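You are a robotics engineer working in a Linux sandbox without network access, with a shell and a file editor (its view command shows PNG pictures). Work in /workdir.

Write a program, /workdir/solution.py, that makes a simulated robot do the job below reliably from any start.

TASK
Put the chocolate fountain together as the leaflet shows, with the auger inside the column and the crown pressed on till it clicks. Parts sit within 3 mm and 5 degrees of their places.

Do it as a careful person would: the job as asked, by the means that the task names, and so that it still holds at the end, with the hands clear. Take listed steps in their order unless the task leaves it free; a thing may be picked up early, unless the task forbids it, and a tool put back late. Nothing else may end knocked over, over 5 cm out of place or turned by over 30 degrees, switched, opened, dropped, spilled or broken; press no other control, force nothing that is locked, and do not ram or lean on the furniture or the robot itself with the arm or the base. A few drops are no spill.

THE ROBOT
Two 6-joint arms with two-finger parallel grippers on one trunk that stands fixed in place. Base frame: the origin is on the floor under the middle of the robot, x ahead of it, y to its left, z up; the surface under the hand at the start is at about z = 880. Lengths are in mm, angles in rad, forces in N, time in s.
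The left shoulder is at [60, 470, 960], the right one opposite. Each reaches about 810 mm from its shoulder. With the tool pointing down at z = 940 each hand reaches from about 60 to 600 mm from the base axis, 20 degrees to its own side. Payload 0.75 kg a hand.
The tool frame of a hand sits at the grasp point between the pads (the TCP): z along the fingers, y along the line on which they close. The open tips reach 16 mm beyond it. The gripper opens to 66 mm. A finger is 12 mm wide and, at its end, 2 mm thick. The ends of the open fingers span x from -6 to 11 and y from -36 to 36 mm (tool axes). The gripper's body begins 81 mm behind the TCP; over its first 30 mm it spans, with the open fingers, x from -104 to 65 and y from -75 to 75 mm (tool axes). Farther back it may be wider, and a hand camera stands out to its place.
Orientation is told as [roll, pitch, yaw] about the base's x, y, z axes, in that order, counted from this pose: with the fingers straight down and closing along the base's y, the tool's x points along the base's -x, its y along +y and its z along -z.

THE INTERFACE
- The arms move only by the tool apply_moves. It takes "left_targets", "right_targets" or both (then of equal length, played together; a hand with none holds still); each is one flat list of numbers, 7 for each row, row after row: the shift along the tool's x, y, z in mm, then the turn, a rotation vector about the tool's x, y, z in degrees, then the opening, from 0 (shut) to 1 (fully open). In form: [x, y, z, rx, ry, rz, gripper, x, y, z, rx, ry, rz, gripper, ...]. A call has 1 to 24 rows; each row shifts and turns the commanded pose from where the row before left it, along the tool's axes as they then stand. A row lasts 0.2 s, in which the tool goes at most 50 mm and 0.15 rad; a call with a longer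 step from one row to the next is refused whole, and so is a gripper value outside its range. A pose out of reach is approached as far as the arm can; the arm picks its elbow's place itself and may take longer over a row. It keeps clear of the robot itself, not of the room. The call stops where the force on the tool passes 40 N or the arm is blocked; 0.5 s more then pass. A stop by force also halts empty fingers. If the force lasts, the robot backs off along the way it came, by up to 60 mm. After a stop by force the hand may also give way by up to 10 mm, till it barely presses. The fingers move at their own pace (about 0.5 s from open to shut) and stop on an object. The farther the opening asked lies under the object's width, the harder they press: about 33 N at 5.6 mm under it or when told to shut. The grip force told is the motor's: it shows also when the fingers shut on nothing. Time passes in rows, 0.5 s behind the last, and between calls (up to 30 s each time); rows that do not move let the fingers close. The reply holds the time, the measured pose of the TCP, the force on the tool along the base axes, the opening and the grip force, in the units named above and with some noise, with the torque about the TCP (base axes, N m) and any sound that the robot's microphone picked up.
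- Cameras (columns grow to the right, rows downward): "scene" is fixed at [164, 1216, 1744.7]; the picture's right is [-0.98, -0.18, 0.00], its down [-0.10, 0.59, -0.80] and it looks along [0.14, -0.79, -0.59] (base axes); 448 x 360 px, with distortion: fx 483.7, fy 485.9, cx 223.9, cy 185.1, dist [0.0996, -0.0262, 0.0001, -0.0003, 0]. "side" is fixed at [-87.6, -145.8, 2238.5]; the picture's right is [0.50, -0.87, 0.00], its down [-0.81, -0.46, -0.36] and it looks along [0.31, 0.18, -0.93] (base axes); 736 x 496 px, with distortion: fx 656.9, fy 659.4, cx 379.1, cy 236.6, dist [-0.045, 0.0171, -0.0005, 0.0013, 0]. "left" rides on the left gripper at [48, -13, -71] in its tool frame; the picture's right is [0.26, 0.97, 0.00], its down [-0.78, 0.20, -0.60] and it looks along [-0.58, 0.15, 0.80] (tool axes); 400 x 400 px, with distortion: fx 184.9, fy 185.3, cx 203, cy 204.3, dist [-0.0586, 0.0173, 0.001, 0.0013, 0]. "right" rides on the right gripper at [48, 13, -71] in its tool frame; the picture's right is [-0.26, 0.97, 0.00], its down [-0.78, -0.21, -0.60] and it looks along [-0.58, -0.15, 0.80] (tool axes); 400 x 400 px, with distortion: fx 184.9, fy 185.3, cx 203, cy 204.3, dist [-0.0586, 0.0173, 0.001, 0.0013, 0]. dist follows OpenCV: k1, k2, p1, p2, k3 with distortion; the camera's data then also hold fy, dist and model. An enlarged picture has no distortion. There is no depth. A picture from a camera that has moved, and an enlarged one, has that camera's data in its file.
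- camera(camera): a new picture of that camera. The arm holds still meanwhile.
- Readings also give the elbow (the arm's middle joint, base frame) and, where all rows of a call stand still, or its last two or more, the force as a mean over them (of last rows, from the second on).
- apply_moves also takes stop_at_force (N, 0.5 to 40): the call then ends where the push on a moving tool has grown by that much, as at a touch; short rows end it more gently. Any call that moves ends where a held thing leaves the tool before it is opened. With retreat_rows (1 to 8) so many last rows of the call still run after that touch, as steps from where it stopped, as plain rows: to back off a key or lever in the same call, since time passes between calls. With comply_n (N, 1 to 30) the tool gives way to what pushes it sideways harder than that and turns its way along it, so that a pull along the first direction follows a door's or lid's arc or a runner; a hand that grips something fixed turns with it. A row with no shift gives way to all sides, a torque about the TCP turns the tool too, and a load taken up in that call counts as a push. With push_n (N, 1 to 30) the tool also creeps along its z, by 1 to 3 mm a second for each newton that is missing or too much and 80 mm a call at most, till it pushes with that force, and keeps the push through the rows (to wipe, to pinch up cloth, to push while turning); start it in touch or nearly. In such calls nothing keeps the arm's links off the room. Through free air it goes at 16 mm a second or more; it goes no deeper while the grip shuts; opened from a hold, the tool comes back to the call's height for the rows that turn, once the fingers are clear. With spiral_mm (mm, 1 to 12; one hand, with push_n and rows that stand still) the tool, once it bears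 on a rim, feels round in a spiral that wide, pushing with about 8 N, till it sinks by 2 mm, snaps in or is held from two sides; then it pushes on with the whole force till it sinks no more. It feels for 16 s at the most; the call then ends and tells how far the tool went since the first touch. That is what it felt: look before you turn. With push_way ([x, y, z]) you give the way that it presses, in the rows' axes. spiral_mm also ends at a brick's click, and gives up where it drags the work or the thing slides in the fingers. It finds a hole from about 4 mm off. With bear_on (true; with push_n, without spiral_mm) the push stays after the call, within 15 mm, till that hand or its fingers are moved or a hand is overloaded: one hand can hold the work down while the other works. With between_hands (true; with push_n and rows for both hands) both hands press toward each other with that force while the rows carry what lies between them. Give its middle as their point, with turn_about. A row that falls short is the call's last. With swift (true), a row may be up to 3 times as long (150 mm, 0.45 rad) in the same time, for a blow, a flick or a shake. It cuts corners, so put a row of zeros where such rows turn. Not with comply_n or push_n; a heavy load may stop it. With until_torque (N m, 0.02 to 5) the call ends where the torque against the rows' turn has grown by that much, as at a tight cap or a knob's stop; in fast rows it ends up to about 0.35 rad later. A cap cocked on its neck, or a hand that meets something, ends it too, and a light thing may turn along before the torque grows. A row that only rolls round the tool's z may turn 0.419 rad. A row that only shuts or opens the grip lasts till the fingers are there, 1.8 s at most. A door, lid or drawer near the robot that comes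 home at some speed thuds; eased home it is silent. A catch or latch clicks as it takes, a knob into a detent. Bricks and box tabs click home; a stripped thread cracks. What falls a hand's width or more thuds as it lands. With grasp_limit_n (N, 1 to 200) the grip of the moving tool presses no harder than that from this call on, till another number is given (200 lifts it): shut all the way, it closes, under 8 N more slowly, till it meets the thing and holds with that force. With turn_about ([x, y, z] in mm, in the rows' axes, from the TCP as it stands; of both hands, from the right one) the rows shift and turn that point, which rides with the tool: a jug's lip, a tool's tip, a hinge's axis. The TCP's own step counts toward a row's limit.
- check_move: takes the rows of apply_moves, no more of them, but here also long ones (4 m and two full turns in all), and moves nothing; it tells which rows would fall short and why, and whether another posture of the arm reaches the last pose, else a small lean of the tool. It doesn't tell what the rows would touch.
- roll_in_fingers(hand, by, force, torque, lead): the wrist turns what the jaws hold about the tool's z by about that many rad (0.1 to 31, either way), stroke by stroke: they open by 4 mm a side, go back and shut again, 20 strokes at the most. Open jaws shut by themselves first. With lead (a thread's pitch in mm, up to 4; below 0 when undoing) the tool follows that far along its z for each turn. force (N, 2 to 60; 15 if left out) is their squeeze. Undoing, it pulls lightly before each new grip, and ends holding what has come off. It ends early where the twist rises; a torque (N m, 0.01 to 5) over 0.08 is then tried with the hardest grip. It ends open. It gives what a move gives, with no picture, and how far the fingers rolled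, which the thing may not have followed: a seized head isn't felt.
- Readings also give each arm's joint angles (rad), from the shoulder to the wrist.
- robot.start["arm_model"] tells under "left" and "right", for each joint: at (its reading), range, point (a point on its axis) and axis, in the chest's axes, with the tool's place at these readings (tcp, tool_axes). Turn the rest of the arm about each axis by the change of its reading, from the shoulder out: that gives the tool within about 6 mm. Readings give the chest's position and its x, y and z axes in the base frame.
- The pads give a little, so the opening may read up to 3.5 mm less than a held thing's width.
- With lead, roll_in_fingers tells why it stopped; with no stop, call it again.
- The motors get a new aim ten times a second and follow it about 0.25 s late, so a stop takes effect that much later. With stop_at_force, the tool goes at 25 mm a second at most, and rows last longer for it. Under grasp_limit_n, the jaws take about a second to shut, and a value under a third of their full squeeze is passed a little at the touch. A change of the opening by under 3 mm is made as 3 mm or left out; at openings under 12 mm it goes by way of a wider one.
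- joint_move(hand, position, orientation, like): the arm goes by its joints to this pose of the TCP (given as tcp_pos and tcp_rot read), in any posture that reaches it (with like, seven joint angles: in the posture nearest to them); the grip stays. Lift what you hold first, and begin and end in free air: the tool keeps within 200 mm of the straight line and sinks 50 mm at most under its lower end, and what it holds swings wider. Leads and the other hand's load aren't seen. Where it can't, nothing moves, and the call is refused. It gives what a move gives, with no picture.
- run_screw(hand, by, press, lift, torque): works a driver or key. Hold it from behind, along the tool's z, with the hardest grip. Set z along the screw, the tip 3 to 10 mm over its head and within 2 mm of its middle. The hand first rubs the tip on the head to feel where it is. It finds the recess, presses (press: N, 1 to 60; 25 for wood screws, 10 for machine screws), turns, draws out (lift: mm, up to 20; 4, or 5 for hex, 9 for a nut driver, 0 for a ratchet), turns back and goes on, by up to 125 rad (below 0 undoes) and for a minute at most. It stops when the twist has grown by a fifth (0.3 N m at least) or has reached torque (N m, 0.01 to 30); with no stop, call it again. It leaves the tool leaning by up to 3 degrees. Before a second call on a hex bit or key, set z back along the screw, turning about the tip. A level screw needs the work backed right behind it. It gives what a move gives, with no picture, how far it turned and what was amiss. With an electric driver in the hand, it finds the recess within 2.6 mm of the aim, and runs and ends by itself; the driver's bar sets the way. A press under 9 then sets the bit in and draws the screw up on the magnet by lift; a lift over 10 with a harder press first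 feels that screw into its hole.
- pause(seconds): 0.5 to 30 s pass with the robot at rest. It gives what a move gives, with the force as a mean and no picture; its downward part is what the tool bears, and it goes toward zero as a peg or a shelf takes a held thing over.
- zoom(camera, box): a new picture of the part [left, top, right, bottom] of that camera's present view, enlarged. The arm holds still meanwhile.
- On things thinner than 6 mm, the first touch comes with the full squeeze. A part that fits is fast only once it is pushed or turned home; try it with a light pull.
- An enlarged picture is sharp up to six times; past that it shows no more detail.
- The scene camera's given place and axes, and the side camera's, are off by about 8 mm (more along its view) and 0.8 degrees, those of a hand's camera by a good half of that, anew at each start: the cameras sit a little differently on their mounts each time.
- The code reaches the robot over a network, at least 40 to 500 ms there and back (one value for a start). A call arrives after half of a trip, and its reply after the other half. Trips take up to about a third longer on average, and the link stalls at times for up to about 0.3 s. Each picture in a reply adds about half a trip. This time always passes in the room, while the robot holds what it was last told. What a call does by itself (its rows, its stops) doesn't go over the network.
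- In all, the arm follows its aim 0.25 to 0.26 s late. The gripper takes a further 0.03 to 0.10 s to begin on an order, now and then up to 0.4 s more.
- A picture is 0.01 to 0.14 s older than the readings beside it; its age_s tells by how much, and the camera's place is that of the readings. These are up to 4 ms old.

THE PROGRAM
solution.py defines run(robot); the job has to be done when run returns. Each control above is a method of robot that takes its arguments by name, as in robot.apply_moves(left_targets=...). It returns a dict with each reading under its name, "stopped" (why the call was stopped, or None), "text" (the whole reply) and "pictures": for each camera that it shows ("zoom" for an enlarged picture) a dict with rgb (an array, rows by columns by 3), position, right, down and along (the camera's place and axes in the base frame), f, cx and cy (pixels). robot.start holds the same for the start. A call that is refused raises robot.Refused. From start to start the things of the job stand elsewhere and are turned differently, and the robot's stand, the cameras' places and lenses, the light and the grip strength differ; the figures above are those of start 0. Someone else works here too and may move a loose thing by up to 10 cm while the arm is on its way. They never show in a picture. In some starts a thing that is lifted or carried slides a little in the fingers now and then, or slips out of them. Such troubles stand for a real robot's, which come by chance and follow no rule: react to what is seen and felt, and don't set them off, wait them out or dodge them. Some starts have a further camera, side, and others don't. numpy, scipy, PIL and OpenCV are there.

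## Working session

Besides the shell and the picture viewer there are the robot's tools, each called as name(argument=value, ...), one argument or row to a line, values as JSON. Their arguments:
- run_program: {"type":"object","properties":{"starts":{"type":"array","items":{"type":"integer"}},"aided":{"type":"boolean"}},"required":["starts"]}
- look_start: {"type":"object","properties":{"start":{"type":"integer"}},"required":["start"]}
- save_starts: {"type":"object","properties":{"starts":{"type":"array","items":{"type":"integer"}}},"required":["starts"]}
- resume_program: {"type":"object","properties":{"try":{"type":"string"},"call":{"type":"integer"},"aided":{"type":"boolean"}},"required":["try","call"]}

Start 0 reads:
clock: 0.0
left_tcp_pos: [305.8, 180.3, 1123.0]
left_tcp_rot: [0.016, 0.012, -0.002]
left_contact_force: [0.3, -0.7, 0.1]
left_torque: [0.03, 0.02, -0.01]
left_grip_width: 66.0
left_gripper_force: 0.1
left_joint angles: [0.867, 0.11, 0.0, 1.222, 0.0, 1.831, 0.864]
left_elbow: [119.9, 400.0, 1252.1]
right_tcp_pos: [283.0, -57.1, 1121.9]
right_tcp_rot: [-0.018, 0.011, 0.007]
right_contact_force: [-0.3, 1.0, 0.2]
right_torque: [0.01, 0.02, 0.05]
right_grip_width: 66.0
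right_gripper_force: 0.0
right_joint angles: [1.075, 0.543, 0.0, 0.559, 0.002, 2.061, 1.068]
right_elbow: [157.9, -289.1, 1185.8]
chest position: [0.1, -0.1, 960.0]
chest axes: [[1.0, -0.0002, 0.0], [0.0002, 1.0, 0.0], [0.0, 0.0, 1.0]]
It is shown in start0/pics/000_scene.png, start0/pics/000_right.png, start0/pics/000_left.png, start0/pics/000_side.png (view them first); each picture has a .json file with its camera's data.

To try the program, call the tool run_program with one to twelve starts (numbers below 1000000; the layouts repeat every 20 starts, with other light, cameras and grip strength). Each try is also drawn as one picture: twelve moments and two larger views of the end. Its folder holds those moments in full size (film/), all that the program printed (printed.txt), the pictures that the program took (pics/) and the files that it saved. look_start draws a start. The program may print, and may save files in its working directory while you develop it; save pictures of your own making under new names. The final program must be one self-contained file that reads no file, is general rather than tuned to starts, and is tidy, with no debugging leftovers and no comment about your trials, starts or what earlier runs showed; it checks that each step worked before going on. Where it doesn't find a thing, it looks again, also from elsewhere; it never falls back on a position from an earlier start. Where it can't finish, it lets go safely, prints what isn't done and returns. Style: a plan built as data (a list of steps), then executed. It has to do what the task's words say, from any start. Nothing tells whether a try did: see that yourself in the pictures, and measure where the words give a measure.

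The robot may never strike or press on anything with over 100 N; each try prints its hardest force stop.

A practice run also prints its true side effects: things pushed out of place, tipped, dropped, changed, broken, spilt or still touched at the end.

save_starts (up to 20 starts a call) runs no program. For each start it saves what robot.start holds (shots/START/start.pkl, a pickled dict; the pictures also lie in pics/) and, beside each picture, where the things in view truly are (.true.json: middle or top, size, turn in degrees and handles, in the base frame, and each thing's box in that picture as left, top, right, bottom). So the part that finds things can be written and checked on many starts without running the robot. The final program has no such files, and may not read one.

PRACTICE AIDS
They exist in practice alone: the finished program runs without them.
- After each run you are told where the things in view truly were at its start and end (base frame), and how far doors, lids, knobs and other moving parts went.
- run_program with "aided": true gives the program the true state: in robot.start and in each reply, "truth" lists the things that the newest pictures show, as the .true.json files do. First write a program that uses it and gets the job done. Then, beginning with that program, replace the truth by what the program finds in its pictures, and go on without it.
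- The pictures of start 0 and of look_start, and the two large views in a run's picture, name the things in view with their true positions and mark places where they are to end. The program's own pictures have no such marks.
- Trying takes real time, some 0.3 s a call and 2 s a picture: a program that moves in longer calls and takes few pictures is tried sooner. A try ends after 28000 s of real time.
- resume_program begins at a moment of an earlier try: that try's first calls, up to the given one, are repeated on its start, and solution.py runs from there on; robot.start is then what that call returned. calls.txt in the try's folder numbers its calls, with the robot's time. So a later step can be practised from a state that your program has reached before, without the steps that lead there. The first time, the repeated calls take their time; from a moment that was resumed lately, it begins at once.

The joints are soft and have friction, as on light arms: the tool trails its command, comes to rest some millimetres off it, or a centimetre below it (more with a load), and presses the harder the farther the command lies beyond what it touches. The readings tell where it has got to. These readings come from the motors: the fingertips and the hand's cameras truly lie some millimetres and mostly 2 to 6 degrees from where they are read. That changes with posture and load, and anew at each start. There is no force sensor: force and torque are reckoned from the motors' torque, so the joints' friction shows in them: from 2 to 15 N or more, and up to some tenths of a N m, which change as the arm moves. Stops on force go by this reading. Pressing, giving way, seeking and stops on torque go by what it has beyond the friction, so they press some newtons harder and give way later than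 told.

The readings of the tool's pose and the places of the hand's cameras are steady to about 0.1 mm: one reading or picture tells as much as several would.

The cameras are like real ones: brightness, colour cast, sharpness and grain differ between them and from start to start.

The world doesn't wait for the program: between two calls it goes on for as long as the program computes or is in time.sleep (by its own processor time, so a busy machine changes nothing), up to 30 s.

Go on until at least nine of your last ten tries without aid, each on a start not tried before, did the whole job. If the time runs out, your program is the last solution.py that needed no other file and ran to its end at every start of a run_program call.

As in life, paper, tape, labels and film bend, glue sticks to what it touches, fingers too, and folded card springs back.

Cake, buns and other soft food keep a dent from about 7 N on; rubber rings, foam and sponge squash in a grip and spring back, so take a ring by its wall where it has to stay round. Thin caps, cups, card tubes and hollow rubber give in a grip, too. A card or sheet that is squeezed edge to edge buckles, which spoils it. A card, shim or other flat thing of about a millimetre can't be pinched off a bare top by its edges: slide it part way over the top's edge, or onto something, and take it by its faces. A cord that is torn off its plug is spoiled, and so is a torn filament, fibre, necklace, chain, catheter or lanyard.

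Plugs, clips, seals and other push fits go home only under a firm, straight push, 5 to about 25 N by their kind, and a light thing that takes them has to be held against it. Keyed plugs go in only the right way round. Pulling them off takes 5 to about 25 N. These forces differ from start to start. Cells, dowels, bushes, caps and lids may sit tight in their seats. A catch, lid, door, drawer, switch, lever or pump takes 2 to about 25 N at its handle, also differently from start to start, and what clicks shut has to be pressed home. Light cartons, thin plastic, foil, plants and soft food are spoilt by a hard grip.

```bash
cd /workdir; ls -laR . | head -50; for f in start0/pics/*.json; do echo $f; cat $f; echo; done; nproc; free -g; python3 -c "import cv2, scipy, numpy, sys; print(cv2.__version__, scipy.__version__, numpy.__version__, sys.version)"
```

```text
.:
total 16
drwxr-xr-x  4 agent agent 4096 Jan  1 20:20 .
drwxr-xr-x 22 root  root  4096 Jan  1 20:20 ..
drwxr-xr-x  2 agent agent 4096 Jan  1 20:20 pics
drwxr-xr-x  3 agent agent 4096 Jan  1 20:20 start0

./pics:
total 8
drwxr-xr-x 2 agent agent 4096 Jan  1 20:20 .
drwxr-xr-x 4 agent agent 4096 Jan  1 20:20 ..

./start0:
total 12
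drwxr-xr-x 3 agent agent 4096 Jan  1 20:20 .
drwxr-xr-x 4 agent agent 4096 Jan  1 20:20 ..
drwxr-xr-x 2 agent agent 4096 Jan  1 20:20 pics

./start0/pics:
total 1348
drwxr-xr-x 2 agent agent   4096 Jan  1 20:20 .
drwxr-xr-x 3 agent agent   4096 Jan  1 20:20 ..
-rw-r--r-- 1 agent agent    271 Jan  1  1970 000_left.json
-rw-r--r-- 1 agent agent 234901 Jan  1  1970 000_left.png
-rw-r--r-- 1 agent agent    273 Jan  1  1970 000_right.json
-rw-r--r-- 1 agent agent 238178 Jan  1  1970 000_right.png
-rw-r--r-- 1 agent agent    277 Jan  1  1970 000_scene.json
-rw-r--r-- 1 agent agent 251704 Jan  1  1970 000_scene.png
-rw-r--r-- 1 agent agent    275 Jan  1  1970 000_side.json
-rw-r--r-- 1 agent agent 622552 Jan  1  1970 000_side.png
start0/pics/000_left.json
{"position": [259.8, 166.8, 1195.1], "right": [-0.2529, 0.9674, 0.0185], "down": [0.7832, 0.1934, 0.591], "along": [0.5681, 0.164, -0.8064], "f": 184.9, "cx": 203.0, "cy": 204.3, "fy": 185.3, "dist": [-0.0586, 0.0173, 0.001, 0.0013, 0], "model": "radial", "age_s": 0.033}
start0/pics/000_right.json
{"position": [235.6, -43.9, 1193.0], "right": [0.2498, 0.9681, -0.02], "down": [0.7834, -0.1899, 0.5919], "along": [0.5692, -0.1636, -0.8057], "f": 184.9, "cx": 203.0, "cy": 204.3, "fy": 185.3, "dist": [-0.0586, 0.0173, 0.001, 0.0013, 0], "model": "radial", "age_s": 0.021}
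start0/pics/000_scene.json
{"position": [164.0, 1216.0, 1744.7], "right": [-0.9843, -0.1762, 0.0], "down": [-0.1048, 0.5855, -0.8038], "along": [0.1417, -0.7913, -0.5948], "f": 483.7, "cx": 223.9, "cy": 185.1, "fy": 485.9, "dist": [0.0996, -0.0262, 0.0001, -0.0003, 0], "model": "radial", "age_s": 0.104}
start0/pics/000_side.json
{"position": [-87.6, -145.8, 2238.5], "right": [0.4952, -0.8688, 0.0], "down": [-0.8099, -0.4616, -0.3619], "along": [0.3144, 0.1792, -0.9322], "f": 656.9, "cx": 379.1, "cy": 236.6, "fy": 659.4, "dist": [-0.045, 0.0171, -0.0005, 0.0013, 0], "model": "radial", "age_s": 0.123}
2
               total        used        free      shared  buff/cache   available
Mem:               3           0           3           0           0           3
Swap:              0           0           0
4.12.0 1.16.1 2.3.5 3.13.15 (main, Aug  5 2026, 12:25:43) [GCC 15.3.0]
```

View /workdir/start0/pics/000_scene.png

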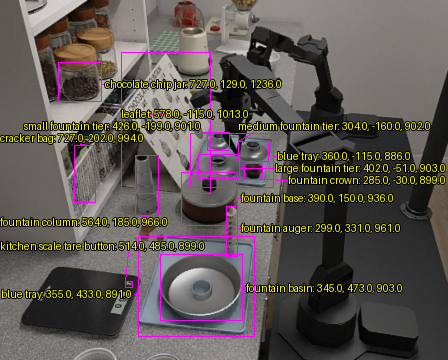

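View /workdir/start0/pics/000_side.png

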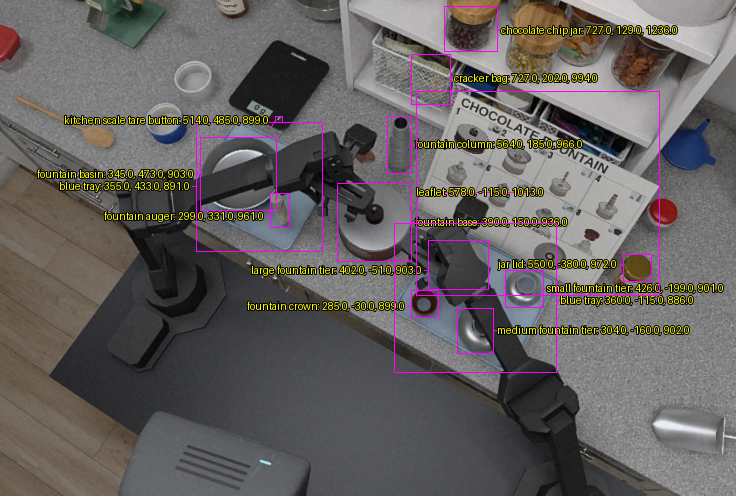

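View /workdir/start0/pics/000_left.png

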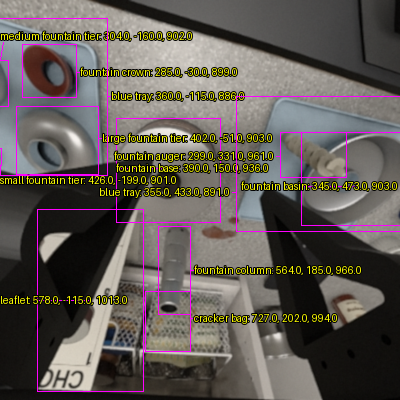

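View /workdir/start0/pics/000_right.png

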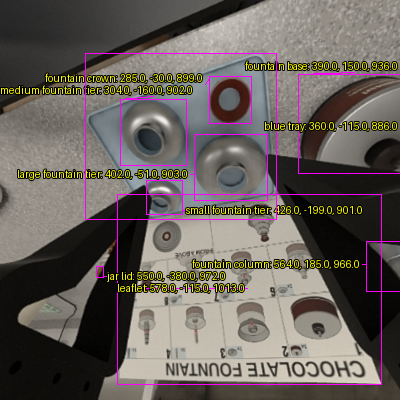

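save_starts(
  starts=[0,1,2,3,4,5,6,7,8,9,10,11,12,13,14,15,16,17,18,19],
)

```text
shots/0: start.pkl, pics/000_scene.true.json, pics/000_right.true.json, pics/000_left.true.json, pics/000_side.true.json
shots/1: start.pkl, pics/000_scene.true.json, pics/000_right.true.json, pics/000_left.true.json, pics/000_side.true.json
shots/2: start.pkl, pics/000_scene.true.json, pics/000_right.true.json, pics/000_left.true.json, pics/000_side.true.json
shots/3: start.pkl, pics/000_scene.true.json, pics/000_right.true.json, pics/000_left.true.json, pics/000_side.true.json
shots/4: start.pkl, pics/000_scene.true.json, pics/000_right.true.json, pics/000_left.true.json, pics/000_side.true.json
shots/5: start.pkl, pics/000_scene.true.json, pics/000_right.true.json, pics/000_left.true.json, pics/000_side.true.json
shots/6: start.pkl, pics/000_scene.true.json, pics/000_right.true.json, pics/000_left.true.json, pics/000_side.true.json
shots/7: start.pkl, pics/000_scene.true.json, pics/000_right.true.json, pics/000_left.true.json, pics/000_side.true.json
shots/8: start.pkl, pics/000_scene.true.json, pics/000_right.true.json, pics/000_left.true.json, pics/000_side.true.json
shots/9: start.pkl, pics/000_scene.true.json, pics/000_right.true.json, pics/000_left.true.json, pics/000_side.true.json
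shots/10: start.pkl, pics/000_scene.true.json, pics/000_right.true.json, pics/000_left.true.json, pics/000_side.true.json
shots/11: start.pkl, pics/000_scene.true.json, pics/000_right.true.json, pics/000_left.true.json, pics/000_side.true.json
shots/12: start.pkl, pics/000_scene.true.json, pics/000_right.true.json, pics/000_left.true.json, pics/000_side.true.json
shots/13: start.pkl, pics/000_scene.true.json, pics/000_right.true.json, pics/000_left.true.json, pics/000_side.true.json
shots/14: start.pkl, pics/000_scene.true.json, pics/000_right.true.json, pics/000_left.true.json, pics/000_side.true.json
shots/15: start.pkl, pics/000_scene.true.json, pics/000_right.true.json, pics/000_left.true.json, pics/000_side.true.json
shots/16: start.pkl, pics/000_scene.true.json, pics/000_right.true.json, pics/000_left.true.json, pics/000_side.true.json
shots/17: start.pkl, pics/000_scene.true.json, pics/000_right.true.json, pics/000_left.true.json, pics/000_side.true.json
shots/18: start.pkl, pics/000_scene.true.json, pics/000_right.true.json, pics/000_left.true.json, pics/000_side.true.json
shots/19: start.pkl, pics/000_scene.true.json, pics/000_right.true.json, pics/000_left.true.json, pics/000_side.true.json
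```

look_start(
  start=1,
)

```text
clock: 0.0
left_tcp_pos: [264.5, 118.6, 1122.5]
left_tcp_rot: [0.017, 0.01, -0.004]
left_contact_force: [-0.7, 0.2, -0.2]
left_torque: [0.0, 0.0, -0.01]
left_grip_width: 65.9
left_gripper_force: 0.0
left_joint angles: [1.044, 0.215, 0.0, 1.08, 0.0, 1.868, 1.038]
left_elbow: [121.0, 365.0, 1239.9]
right_tcp_pos: [268.3, -108.8, 1122.2]
right_tcp_rot: [-0.018, 0.01, 0.004]
right_contact_force: [-0.6, -0.5, 0.6]
right_torque: [0.0, -0.02, -0.01]
right_grip_width: 65.9
right_gripper_force: 0.1
right_joint angles: [1.047, 0.258, 0.0, 1.018, 0.002, 1.887, 1.044]
right_elbow: [127.1, -353.9, 1235.1]
chest position: [-0.0, 0.2, 960.1]
chest axes: [[1.0, -0.0002, 0.0], [0.0002, 1.0, 0.0], [0.0, 0.0, 1.0]]
pictures: runs/002_start1/pics/000_scene.png, runs/002_start1/pics/000_right.png, runs/002_start1/pics/000_left.png, runs/002_start1/pics/000_side.png
```

```bash
cd /workdir; ls shots/0 shots/0/pics; python3 -c "
import json
for c in ['scene','side','left','right']:
    print(c)
    d=json.load(open(f'shots/0/pics/000_{c}.true.json'))
    print(json.dumps(d)[:6000])
"; python3 -c "
import pickle
d=pickle.load(open('shots/0/start.pkl','rb'))
for k,v in d.items():
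    if k!='pictures': print(k, repr(v)[:3000])
for k,v in d['pictures'].items(): print(k,{a:(b if a!='rgb' else b.shape) for a,b in v.items()})
"
```

```text
shots/0:
pics
start.pkl

shots/0/pics:
000_left.json
000_left.png
000_left.true.json
000_right.json
000_right.png
000_right.true.json
000_scene.json
000_scene.png
000_scene.true.json
000_side.json
000_side.png
000_side.true.json
scene
{"time_s": 0.0, "things": [{"name": "fountain base", "centre": [390.0, 150.0, 936.0], "size": [160.0, 160.0, 112.0], "yaw": -90.0, "tilt": 0, "foot_top_z": [880.0, 992.0], "box": [181, 172, 237, 225]}, {"name": "fountain basin", "centre": [345.0, 473.0, 903.0], "size": [183.0, 183.0, 36.0], "yaw": -87.0, "tilt": 0, "foot_top_z": [885.0, 921.0], "box": [160, 254, 242, 320]}, {"name": "fountain auger", "centre": [299.0, 331.0, 961.0], "size": [26.0, 26.0, 152.0], "yaw": -87.0, "tilt": 0, "foot_top_z": [885.0, 1037.0], "box": [226, 206, 237, 256]}, {"name": "fountain column", "centre": [564.0, 185.0, 966.0], "size": [58.0, 58.0, 172.0], "yaw": 108.0, "tilt": 0, "foot_top_z": [880.0, 1052.0], "box": [135, 155, 158, 215]}, {"name": "large fountain tier", "centre": [402.0, -51.0, 903.0], "size": [132.0, 132.0, 36.0], "yaw": -90.0, "tilt": 0, "foot_top_z": [885.0, 921.0], "box": [198, 154, 239, 178]}, {"name": "medium fountain tier", "centre": [304.0, -160.0, 902.0], "size": [106.0, 106.0, 34.0], "yaw": -90.0, "tilt": 0, "foot_top_z": [885.0, 919.0], "box": [238, 141, 268, 161]}, {"name": "small fountain tier", "centre": [426.0, -199.0, 901.0], "size": [82.0, 82.0, 32.0], "yaw": -90.0, "tilt": 0, "foot_top_z": [885.0, 917.0], "box": [207, 132, 229, 150]}, {"name": "fountain crown", "centre": [285.0, -30.0, 899.0], "size": [56.0, 56.0, 28.0], "yaw": -90.0, "tilt": 0, "foot_top_z": [885.0, 913.0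], "box": [244, 163, 262, 179]}, {"name": "blue tray", "centre": [360.0, -115.0, 886.0], "size": [280.0, 235.0, 12.0], "yaw": -90.0, "tilt": 0, "foot_top_z": [880.0, 892.0], "box": [190, 133, 273, 187]}, {"name": "leaflet", "centre": [578.0, -115.0, 1013.0], "size": [420.0, 193.0, 265.0], "yaw": -90.0, "tilt": 0, "foot_top_z": [880.0, 1145.0], "box": [121, 52, 210, 193]}, {"name": "blue tray", "centre": [355.0, 433.0, 891.0], "size": [280.0, 235.0, 22.0], "yaw": -87.0, "tilt": 0, "foot_top_z": [880.0, 902.0], "box": [138, 236, 254, 336]}, {"name": "kitchen scale tare button", "centre": [514.0, 485.0, 899.0], "handles": [[514.0, 485.0, 901.0]], "moves": "slides", "axis": [0.0, 0.0, -1.0], "now": -0.0, "shut_open": [0.0, 2.0], "box": [125, 281, 132, 287]}, {"name": "chocolate chip jar", "centre": [727.0, 129.0, 1236.0], "size": [94.0, 94.0, 91.0], "yaw": -90.0, "tilt": 0, "foot_top_z": [1191.0, 1282.0], "box": [58, 62, 101, 101]}, {"name": "jar lid", "centre": [550.0, -380.0, 972.0], "size": [55.0, 54.0, 13.0], "yaw": -80.0, "tilt": 0, "foot_top_z": [965.0, 978.0]}, {"name": "cracker bag", "centre": [727.0, 202.0, 994.0], "size": [93.0, 31.0, 132.0], "yaw": -90.0, "tilt": 0, "foot_top_z": [928.0, 1060.0], "box": [74, 145, 95, 202]}]}
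side
{"time_s": 0.0, "things": [{"name": "fountain base", "centre": [390.0, 150.0, 936.0], "size": [160.0, 160.0, 112.0], "yaw": -90.0, "tilt": 0, "foot_top_z": [880.0, 992.0], "box": [337, 183, 411, 261]}, {"name": "fountain basin", "centre": [345.0, 473.0, 903.0], "size": [183.0, 183.0, 36.0], "yaw": -87.0, "tilt": 0, "foot_top_z": [885.0, 921.0], "box": [200, 137, 276, 210]}, {"name": "fountain auger", "centre": [299.0, 331.0, 961.0], "size": [26.0, 26.0, 152.0], "yaw": -87.0, "tilt": 0, "foot_top_z": [885.0, 1037.0], "box": [270, 193, 289, 227]}, {"name": "fountain column", "centre": [564.0, 185.0, 966.0], "size": [58.0, 58.0, 172.0], "yaw": 108.0, "tilt": 0, "foot_top_z": [880.0, 1052.0], "box": [387, 116, 411, 173]}, {"name": "large fountain tier", "centre": [402.0, -51.0, 903.0], "size": [132.0, 132.0, 36.0], "yaw": -90.0, "tilt": 0, "foot_top_z": [885.0, 921.0], "box": [428, 240, 488, 289]}, {"name": "medium fountain tier", "centre": [304.0, -160.0, 902.0], "size": [106.0, 106.0, 34.0], "yaw": -90.0, "tilt": 0, "foot_top_z": [885.0, 919.0], "box": [457, 308, 493, 353]}, {"name": "small fountain tier", "centre": [426.0, -199.0, 901.0], "size": [82.0, 82.0, 32.0], "yaw": -90.0, "tilt": 0, "foot_top_z": [885.0, 917.0], "box": [505, 270, 543, 307]}, {"name": "fountain crown", "centre": [285.0, -30.0, 899.0], "size": [56.0, 56.0, 28.0], "yaw": -90.0, "tilt": 0, "foot_top_z": [885.0, 913.0], "box": [411, 290, 438, 317]}, {"name": "blue tray", "centre": [360.0, -115.0, 886.0], "size": [280.0, 235.0, 12.0], "yaw": -90.0, "tilt": 0, "foot_top_z": [880.0, 892.0], "box": [394, 223, 556, 372]}, {"name": "leaflet", "centre": [578.0, -115.0, 1013.0], "size": [420.0, 193.0, 265.0], "yaw": -90.0, "tilt": 0, "foot_top_z": [880.0, 1145.0], "box": [416, 91, 659, 295]}, {"name": "blue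 tray", "centre": [355.0, 433.0, 891.0], "size": [280.0, 235.0, 22.0], "yaw": -87.0, "tilt": 0, "foot_top_z": [880.0, 902.0], "box": [196, 122, 322, 251]}, {"name": "kitchen scale tare button", "centre": [514.0, 485.0, 899.0], "handles": [[514.0, 485.0, 901.0]], "moves": "slides", "axis": [0.0, 0.0, -1.0], "now": -0.0, "shut_open": [0.0, 2.0], "box": [275, 116, 282, 122]}, {"name": "chocolate chip jar", "centre": [727.0, 129.0, 1236.0], "size": [94.0, 94.0, 91.0], "yaw": -90.0, "tilt": 0, "foot_top_z": [1191.0, 1282.0], "box": [444, 6, 497, 51]}, {"name": "jar lid", "centre": [550.0, -380.0, 972.0], "size": [55.0, 54.0, 13.0], "yaw": -80.0, "tilt": 0, "foot_top_z": [965.0, 978.0], "box": [623, 254, 651, 281]}, {"name": "cracker bag", "centre": [727.0, 202.0, 994.0], "size": [93.0, 31.0, 132.0], "yaw": -90.0, "tilt": 0, "foot_top_z": [928.0, 1060.0], "box": [411, 54, 450, 104]}]}
left
{"time_s": 0.0, "things": [{"name": "fountain base", "centre": [390.0, 150.0, 936.0], "size": [160.0, 160.0, 112.0], "yaw": -90.0, "tilt": 0, "foot_top_z": [880.0, 992.0], "box": [116, 118, 220, 222]}, {"name": "fountain basin", "centre": [345.0, 473.0, 903.0], "size": [183.0, 183.0, 36.0], "yaw": -87.0, "tilt": 0, "foot_top_z": [885.0, 921.0], "box": [301, 132, 409, 225]}, {"name": "fountain auger", "centre": [299.0, 331.0, 961.0], "size": [26.0, 26.0, 152.0], "yaw": -87.0, "tilt": 0, "foot_top_z": [885.0, 1037.0], "box": [280, 132, 346, 177]}, {"name": "fountain column", "centre": [564.0, 185.0, 966.0], "size": [58.0, 58.0, 172.0], "yaw": 108.0, "tilt": 0, "foot_top_z": [880.0, 1052.0], "box": [158, 226, 190, 314]}, {"name": "large fountain tier", "centre": [402.0, -51.0, 903.0], "size": [132.0, 132.0, 36.0], "yaw": -90.0, "tilt": 0, "foot_top_z": [885.0, 921.0], "box": [16, 106, 98, 174]},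 {"name": "medium fountain tier", "centre": [304.0, -160.0, 902.0], "size": [106.0, 106.0, 34.0], "yaw": -90.0, "tilt": 0, "foot_top_z": [885.0, 919.0], "box": [-2, 60, 8, 106]}, {"name": "small fountain tier", "centre": [426.0, -199.0, 901.0], "size": [82.0, 82.0, 32.0], "yaw": -90.0, "tilt": 0, "foot_top_z": [885.0, 917.0], "box": [-2, 148, 1, 165]}, {"name": "fountain crown", "centre": [285.0, -30.0, 899.0], "size": [56.0, 56.0, 28.0], "yaw": -90.0, "tilt": 0, "foot_top_z": [885.0, 913.0], "box": [22, 44, 76, 97]}, {"name": "blue tray", "centre": [360.0, -115.0, 886.0], "size": [280.0, 235.0, 12.0], "yaw": -90.0, "tilt": 0, "foot_top_z": [880.0, 892.0], "box": [-4, 18, 107, 175]}, {"name": "leaflet", "centre": [578.0, -115.0, 1013.0], "size": [420.0, 193.0, 265.0], "yaw": -90.0, "tilt": 0, "foot_top_z": [880.0, 1145.0], "box": [37, 209, 143, 391]}, {"name": "blue tray", "centre": [355.0, 433.0, 891.0], "size": [280.0, 235.0, 22.0], "yaw": -87.0, "tilt": 0, "foot_top_z": [880.0, 902.0], "box": [236, 96, 411, 231]}, {"name": "kitchen scale tare button", "centre": [514.0, 485.0, 899.0], "handles": [[514.0, 485.0, 901.0]], "moves": "slides", "axis": [0.0, 0.0, -1.0], "now": -0.0, "shut_open": [0.0, 2.0]}, {"name": "chocolate chip jar", "centre": [727.0, 129.0, 1236.0], "size": [94.0, 94.0, 91.0], "yaw": -90.0, "tilt": 0, "foot_top_z": [1191.0, 1282.0]}, {"name": "jar lid", "centre": [550.0, -380.0, 972.0], "size": [55.0, 54.0, 13.0], "yaw": -80.0, "tilt": 0, "foot_top_z": [965.0, 978.0]}, {"name": "cracker bag", "centre": [727.0, 202.0, 994.0], "size": [93.0, 31.0, 132.0], "yaw": -90.0, "tilt": 0, "foot_top_z": [928.0, 1060.0], "box": [145, 291, 190, 351]}]}
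right
{"time_s": 0.0, "things": [{"name": "fountain base", "centre": [390.0, 150.0, 936.0], "size": [160.0, 160.0, 112.0], "yaw": -90.0, "tilt": 0, "foot_top_z": [880.0, 992.0], "box": [298, 74, 410, 173]}, {"name": "fountain basin", "centre": [345.0, 473.0, 903.0], "size": [183.0, 183.0, 36.0], "yaw": -87.0, "tilt": 0, "foot_top_z": [885.0, 921.0]}, {"name": "fountain auger", "centre": [299.0, 331.0, 961.0], "size": [26.0, 26.0, 152.0], "yaw": -87.0, "tilt": 0, "foot_top_z": [885.0, 1037.0]}, {"name": "fountain column", "centre": [564.0, 185.0, 966.0], "size": [58.0, 58.0, 172.0], "yaw": 108.0, "tilt": 0, "foot_top_z": [880.0, 1052.0], "box": [366, 241, 411, 291]}, {"name": "large fountain tier", "centre": [402.0, -51.0, 903.0], "size": [132.0, 132.0, 36.0], "yaw": -90.0, "tilt": 0, "foot_top_z": [885.0, 921.0], "box": [194, 134, 267, 200]}, {"name": "medium fountain tier", "centre": [304.0, -160.0, 902.0], "size": [106.0, 106.0, 34.0], "yaw": -90.0, "tilt": 0, "foot_top_z": [885.0, 919.0], "box": [120, 99, 186, 165]}, {"name": "small fountain tier", "centre": [426.0, -199.0, 901.0], "size": [82.0, 82.0, 32.0], "yaw": -90.0, "tilt": 0, "foot_top_z": [885.0, 917.0], "box": [146, 180, 182, 214]}, {"name": "fountain crown", "centre": [285.0, -30.0, 899.0], "size": [56.0, 56.0, 28.0], "yaw": -90.0, "tilt": 0, "foot_top_z": [885.0, 913.0], "box": [209, 76, 251, 123]}, {"name": "blue tray", "centre": [360.0, -115.0, 886.0], "size": [280.0, 235.0, 12.0], "yaw": -90.0, "tilt": 0, "foot_top_z": [880.0, 892.0], "box": [85, 53, 276, 219]}, {"name": "leaflet", "centre": [578.0, -115.0, 1013.0], "size": [420.0, 193.0, 265.0], "yaw": -90.0, "tilt": 0, "foot_top_z": [880.0, 1145.0], "box": [117, 194, 381, 384]}, {"name": "blue tray", "centre": [355.0, 433.0, 891.0], "size": [280.0, 235.0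, 22.0], "yaw": -87.0, "tilt": 0, "foot_top_z": [880.0, 902.0]}, {"name": "kitchen scale tare button", "centre": [514.0, 485.0, 899.0], "handles": [[514.0, 485.0, 901.0]], "moves": "slides", "axis": [0.0, 0.0, -1.0], "now": -0.0, "shut_open": [0.0, 2.0]}, {"name": "chocolate chip jar", "centre": [727.0, 129.0, 1236.0], "size": [94.0, 94.0, 91.0], "yaw": -90.0, "tilt": 0, "foot_top_z": [1191.0, 1282.0]}, {"name": "jar lid", "centre": [550.0, -380.0, 972.0], "size": [55.0, 54.0, 13.0], "yaw": -80.0, "tilt": 0, "foot_top_z": [965.0, 978.0], "box": [96, 266, 103, 277]}, {"name": "cracker bag", "centre": [727.0, 202.0, 994.0], "size": [93.0, 31.0, 132.0], "yaw": -90.0, "tilt": 0, "foot_top_z": [928.0, 1060.0]}]}
stopped None
text 'clock: 0.0\nleft_tcp_pos: [305.8, 180.3, 1123.0]\nleft_tcp_rot: [0.016, 0.012, -0.002]\nleft_contact_force: [0.3, -0.7, 0.1]\nleft_torque: [0.03, 0.02, -0.01]\nleft_grip_width: 66.0\nleft_gripper_force: 0.1\nleft_joint angles: [0.867, 0.11, 0.0, 1.222, 0.0, 1.831, 0.864]\nleft_elbow: [119.9, 400.0, 1252.1]\nright_tcp_pos: [283.0, -57.1, 1121.9]\nright_tcp_rot: [-0.018, 0.011, 0.007]\nright_contact_force: [-0.3, 1.0, 0.2]\nright_torque: [0.01, 0.02, 0.05]\nright_grip_width: 66.0\nright_gripper_force: 0.0\nright_joint angles: [1.075, 0.543, 0.0, 0.559, 0.002, 2.061, 1.068]\nright_elbow: [157.9, -289.1, 1185.8]\nchest position: [0.1, -0.1, 960.0]\nchest axes: [[1.0, -0.0002, 0.0], [0.0002, 1.0, 0.0], [0.0, 0.0, 1.0]]'
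clock 0.0
left_tcp_pos [305.8, 180.3, 1123.0]
left_tcp_rot [0.016, 0.012, -0.002]
left_contact_force [0.3, -0.7, 0.1]
left_torque [0.03, 0.02, -0.01]
left_grip_width 66.0
left_gripper_force 0.1
left_joint angles [0.867, 0.11, 0.0, 1.222, 0.0, 1.831, 0.864]
left_elbow [119.9, 400.0, 1252.1]
right_tcp_pos [283.0, -57.1, 1121.9]
right_tcp_rot [-0.018, 0.011, 0.007]
right_contact_force [-0.3, 1.0, 0.2]
right_torque [0.01, 0.02, 0.05]
right_grip_width 66.0
right_gripper_force 0.0
right_joint angles [1.075, 0.543, 0.0, 0.559, 0.002, 2.061, 1.068]
right_elbow [157.9, -289.1, 1185.8]
chest position [0.1, -0.1, 960.0]
chest axes [[1.0, -0.0002, 0.0], [0.0002, 1.0, 0.0], [0.0, 0.0, 1.0]]
arm_model {'left': {'at': [0.8676, 0.11048, 0.0, 1.22103, -0.00087, 1.83033, 0.86429], 'range': [[-3.05433, 3.05433], [-1.81514, 1.22173], [0.0, 0.0], [0.03491, 3.10669], [-3.05433, 3.05433], [-1.8326, 2.19911], [-3.05433, 3.05433]], 'point': [[60.0, 470.0, -48.0], [60.0, 470.0, 0.0], [60.0, 470.0, 0.0], [119.7, 399.6, 291.6], [245.3, 251.4, 339.0], [308.2, 177.3, 362.7], [306.9, 179.0, 258.0]], 'axis': [[0.0, 0.0, -1.0], [0.7627, 0.6467, 0.0], [0.0, 0.0, 0.0], [0.7627, 0.6467, 0.0], [-0.6283, 0.741, -0.237], [0.7626, 0.6469, 0.0008], [0.0125, -0.0159, 0.9998]], 'slides': [False, False, False, False, False, False, False], 'tcp': [305.8, 180.5, 163.0], 'tool_axes': [[-0.9999, 0.0021, 0.0117], [0.0023, 0.9999, 0.0159], [-0.0117, 0.0159, -0.9998]]}, 'right': {'at': [1.07547, 0.5435, 0.0, 0.55851, 0.0014, 2.06106, 1.06814], 'range': [[-3.05433, 3.05433], [-1.81514, 1.22173], [0.0, 0.0], [0.03491, 3.10669], [-3.05433, 3.05433], [-1.8326, 2.19911], [-3.05433, 3.05433]], 'point': [[60.0, -470.0, -48.1], [60.0, -470.0, 0.0], [60.0, -470.0, 0.0], [158.0, -288.7, 226.0], [242.8, -131.7, 316.4], [285.2, -53.2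, 361.5], [284.0, -55.1, 256.8]], 'axis': [[0.0, 0.0, 1.0], [-0.8798, 0.4753, 0.0], [0.0, 0.0, 0.0], [-0.8798, 0.4753, 0.0], [0.424, 0.7849, 0.4518], [-0.8801, 0.4747, 0.0013], [-0.0113, -0.0182, -0.9998]], 'slides': [False, False, False, False, False, False, False], 'tcp': [283.0, -56.8, 161.8], 'tool_axes': [[-0.9999, -0.0071, 0.0106], [-0.0073, 0.9998, -0.0181], [-0.0105, -0.0182, -0.9998]]}}
scene {'position': array([ 164. , 1216. , 1744.7]), 'right': array([-0.9843, -0.1762,  0.    ]), 'down': array([-0.1048,  0.5855, -0.8038]), 'along': array([ 0.1417, -0.7913, -0.5948]), 'f': 483.7, 'cx': 223.9, 'cy': 185.1, 'fy': 485.9, 'dist': array([ 0.0996, -0.0262,  0.0001, -0.0003,  0.    ]), 'model': 'radial', 'age_s': 0.104, 'rgb': (360, 448, 3)}
right {'position': array([ 235.6,  -43.9, 1193. ]), 'right': array([ 0.2498,  0.9681, -0.02  ]), 'down': array([ 0.7834, -0.1899,  0.5919]), 'along': array([ 0.5692, -0.1636, -0.8057]), 'f': 184.9, 'cx': 203.0, 'cy': 204.3, 'fy': 185.3, 'dist': array([-0.0586,  0.0173,  0.001 ,  0.0013,  0.    ]), 'model': 'radial', 'age_s': 0.021, 'rgb': (400, 400, 3)}
left {'position': array([ 259.8,  166.8, 1195.1]), 'right': array([-0.2529,  0.9674,  0.0185]), 'down': array([0.7832, 0.1934, 0.591 ]), 'along': array([ 0.5681,  0.164 , -0.8064]), 'f': 184.9, 'cx': 203.0, 'cy': 204.3, 'fy': 185.3, 'dist': array([-0.0586,  0.0173,  0.001 ,  0.0013,  0.    ]), 'model': 'radial', 'age_s': 0.033, 'rgb': (400, 400, 3)}
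side {'position': array([ -87.6, -145.8, 2238.5]), 'right': array([ 0.4952, -0.8688,  0.    ]), 'down': array([-0.8099, -0.4616, -0.3619]), 'along': array([ 0.3144,  0.1792, -0.9322]), 'f': 656.9, 'cx': 379.1, 'cy': 236.6, 'fy': 659.4, 'dist': array([-0.045 ,  0.0171, -0.0005,  0.0013,  0.    ]), 'model': 'radial', 'age_s': 0.123, 'rgb': (496, 736, 3)}
```

```bash
cd /workdir; mkdir -p dev; python3 -c "
import cv2, numpy as np
for part in range(2):
    ims=[]
    for s in range(part*10,part*10+10):
        a=cv2.imread(f'shots/{s}/pics/000_scene.png')
        print(s,a.shape, cv2.imread(f'shots/{s}/pics/000_side.png').shape, cv2.imread(f'shots/{s}/pics/000_left.png').shape)
        a=cv2.resize(a,(448,360))
        cv2.putText(a,str(s),(5,25),0,0.9,(0,255,255),2)
        ims.append(a)
    ims+= [np.zeros_like(a)]*2
    cv2.imwrite(f'dev/scene{part}.png',np.vstack([np.hstack(ims[i*4:i*4+4]) for i in range(3)]))
"
```

```text
0 (360, 448, 3) (496, 736, 3) (400, 400, 3)
1 (360, 448, 3) (496, 736, 3) (400, 400, 3)
2 (360, 448, 3) (496, 736, 3) (400, 400, 3)
3 (360, 448, 3) (496, 736, 3) (400, 400, 3)
4 (360, 448, 3) (496, 736, 3) (400, 400, 3)
5 (360, 448, 3) (496, 736, 3) (400, 400, 3)
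6 (360, 448, 3) (496, 736, 3) (400, 400, 3)
7 (360, 448, 3) (496, 736, 3) (400, 400, 3)
8 (360, 448, 3) (496, 736, 3) (400, 400, 3)
9 (360, 448, 3) (496, 736, 3) (400, 400, 3)
10 (360, 448, 3) (496, 736, 3) (400, 400, 3)
11 (360, 448, 3) (496, 736, 3) (400, 400, 3)
12 (360, 448, 3) (496, 736, 3) (400, 400, 3)
13 (360, 448, 3) (496, 736, 3) (400, 400, 3)
14 (360, 448, 3) (496, 736, 3) (400, 400, 3)
15 (360, 448, 3) (496, 736, 3) (400, 400, 3)
16 (360, 448, 3) (496, 736, 3) (400, 400, 3)
17 (360, 448, 3) (496, 736, 3) (400, 400, 3)
18 (360, 448, 3) (496, 736, 3) (400, 400, 3)
19 (360, 448, 3) (496, 736, 3) (400, 400, 3)
```

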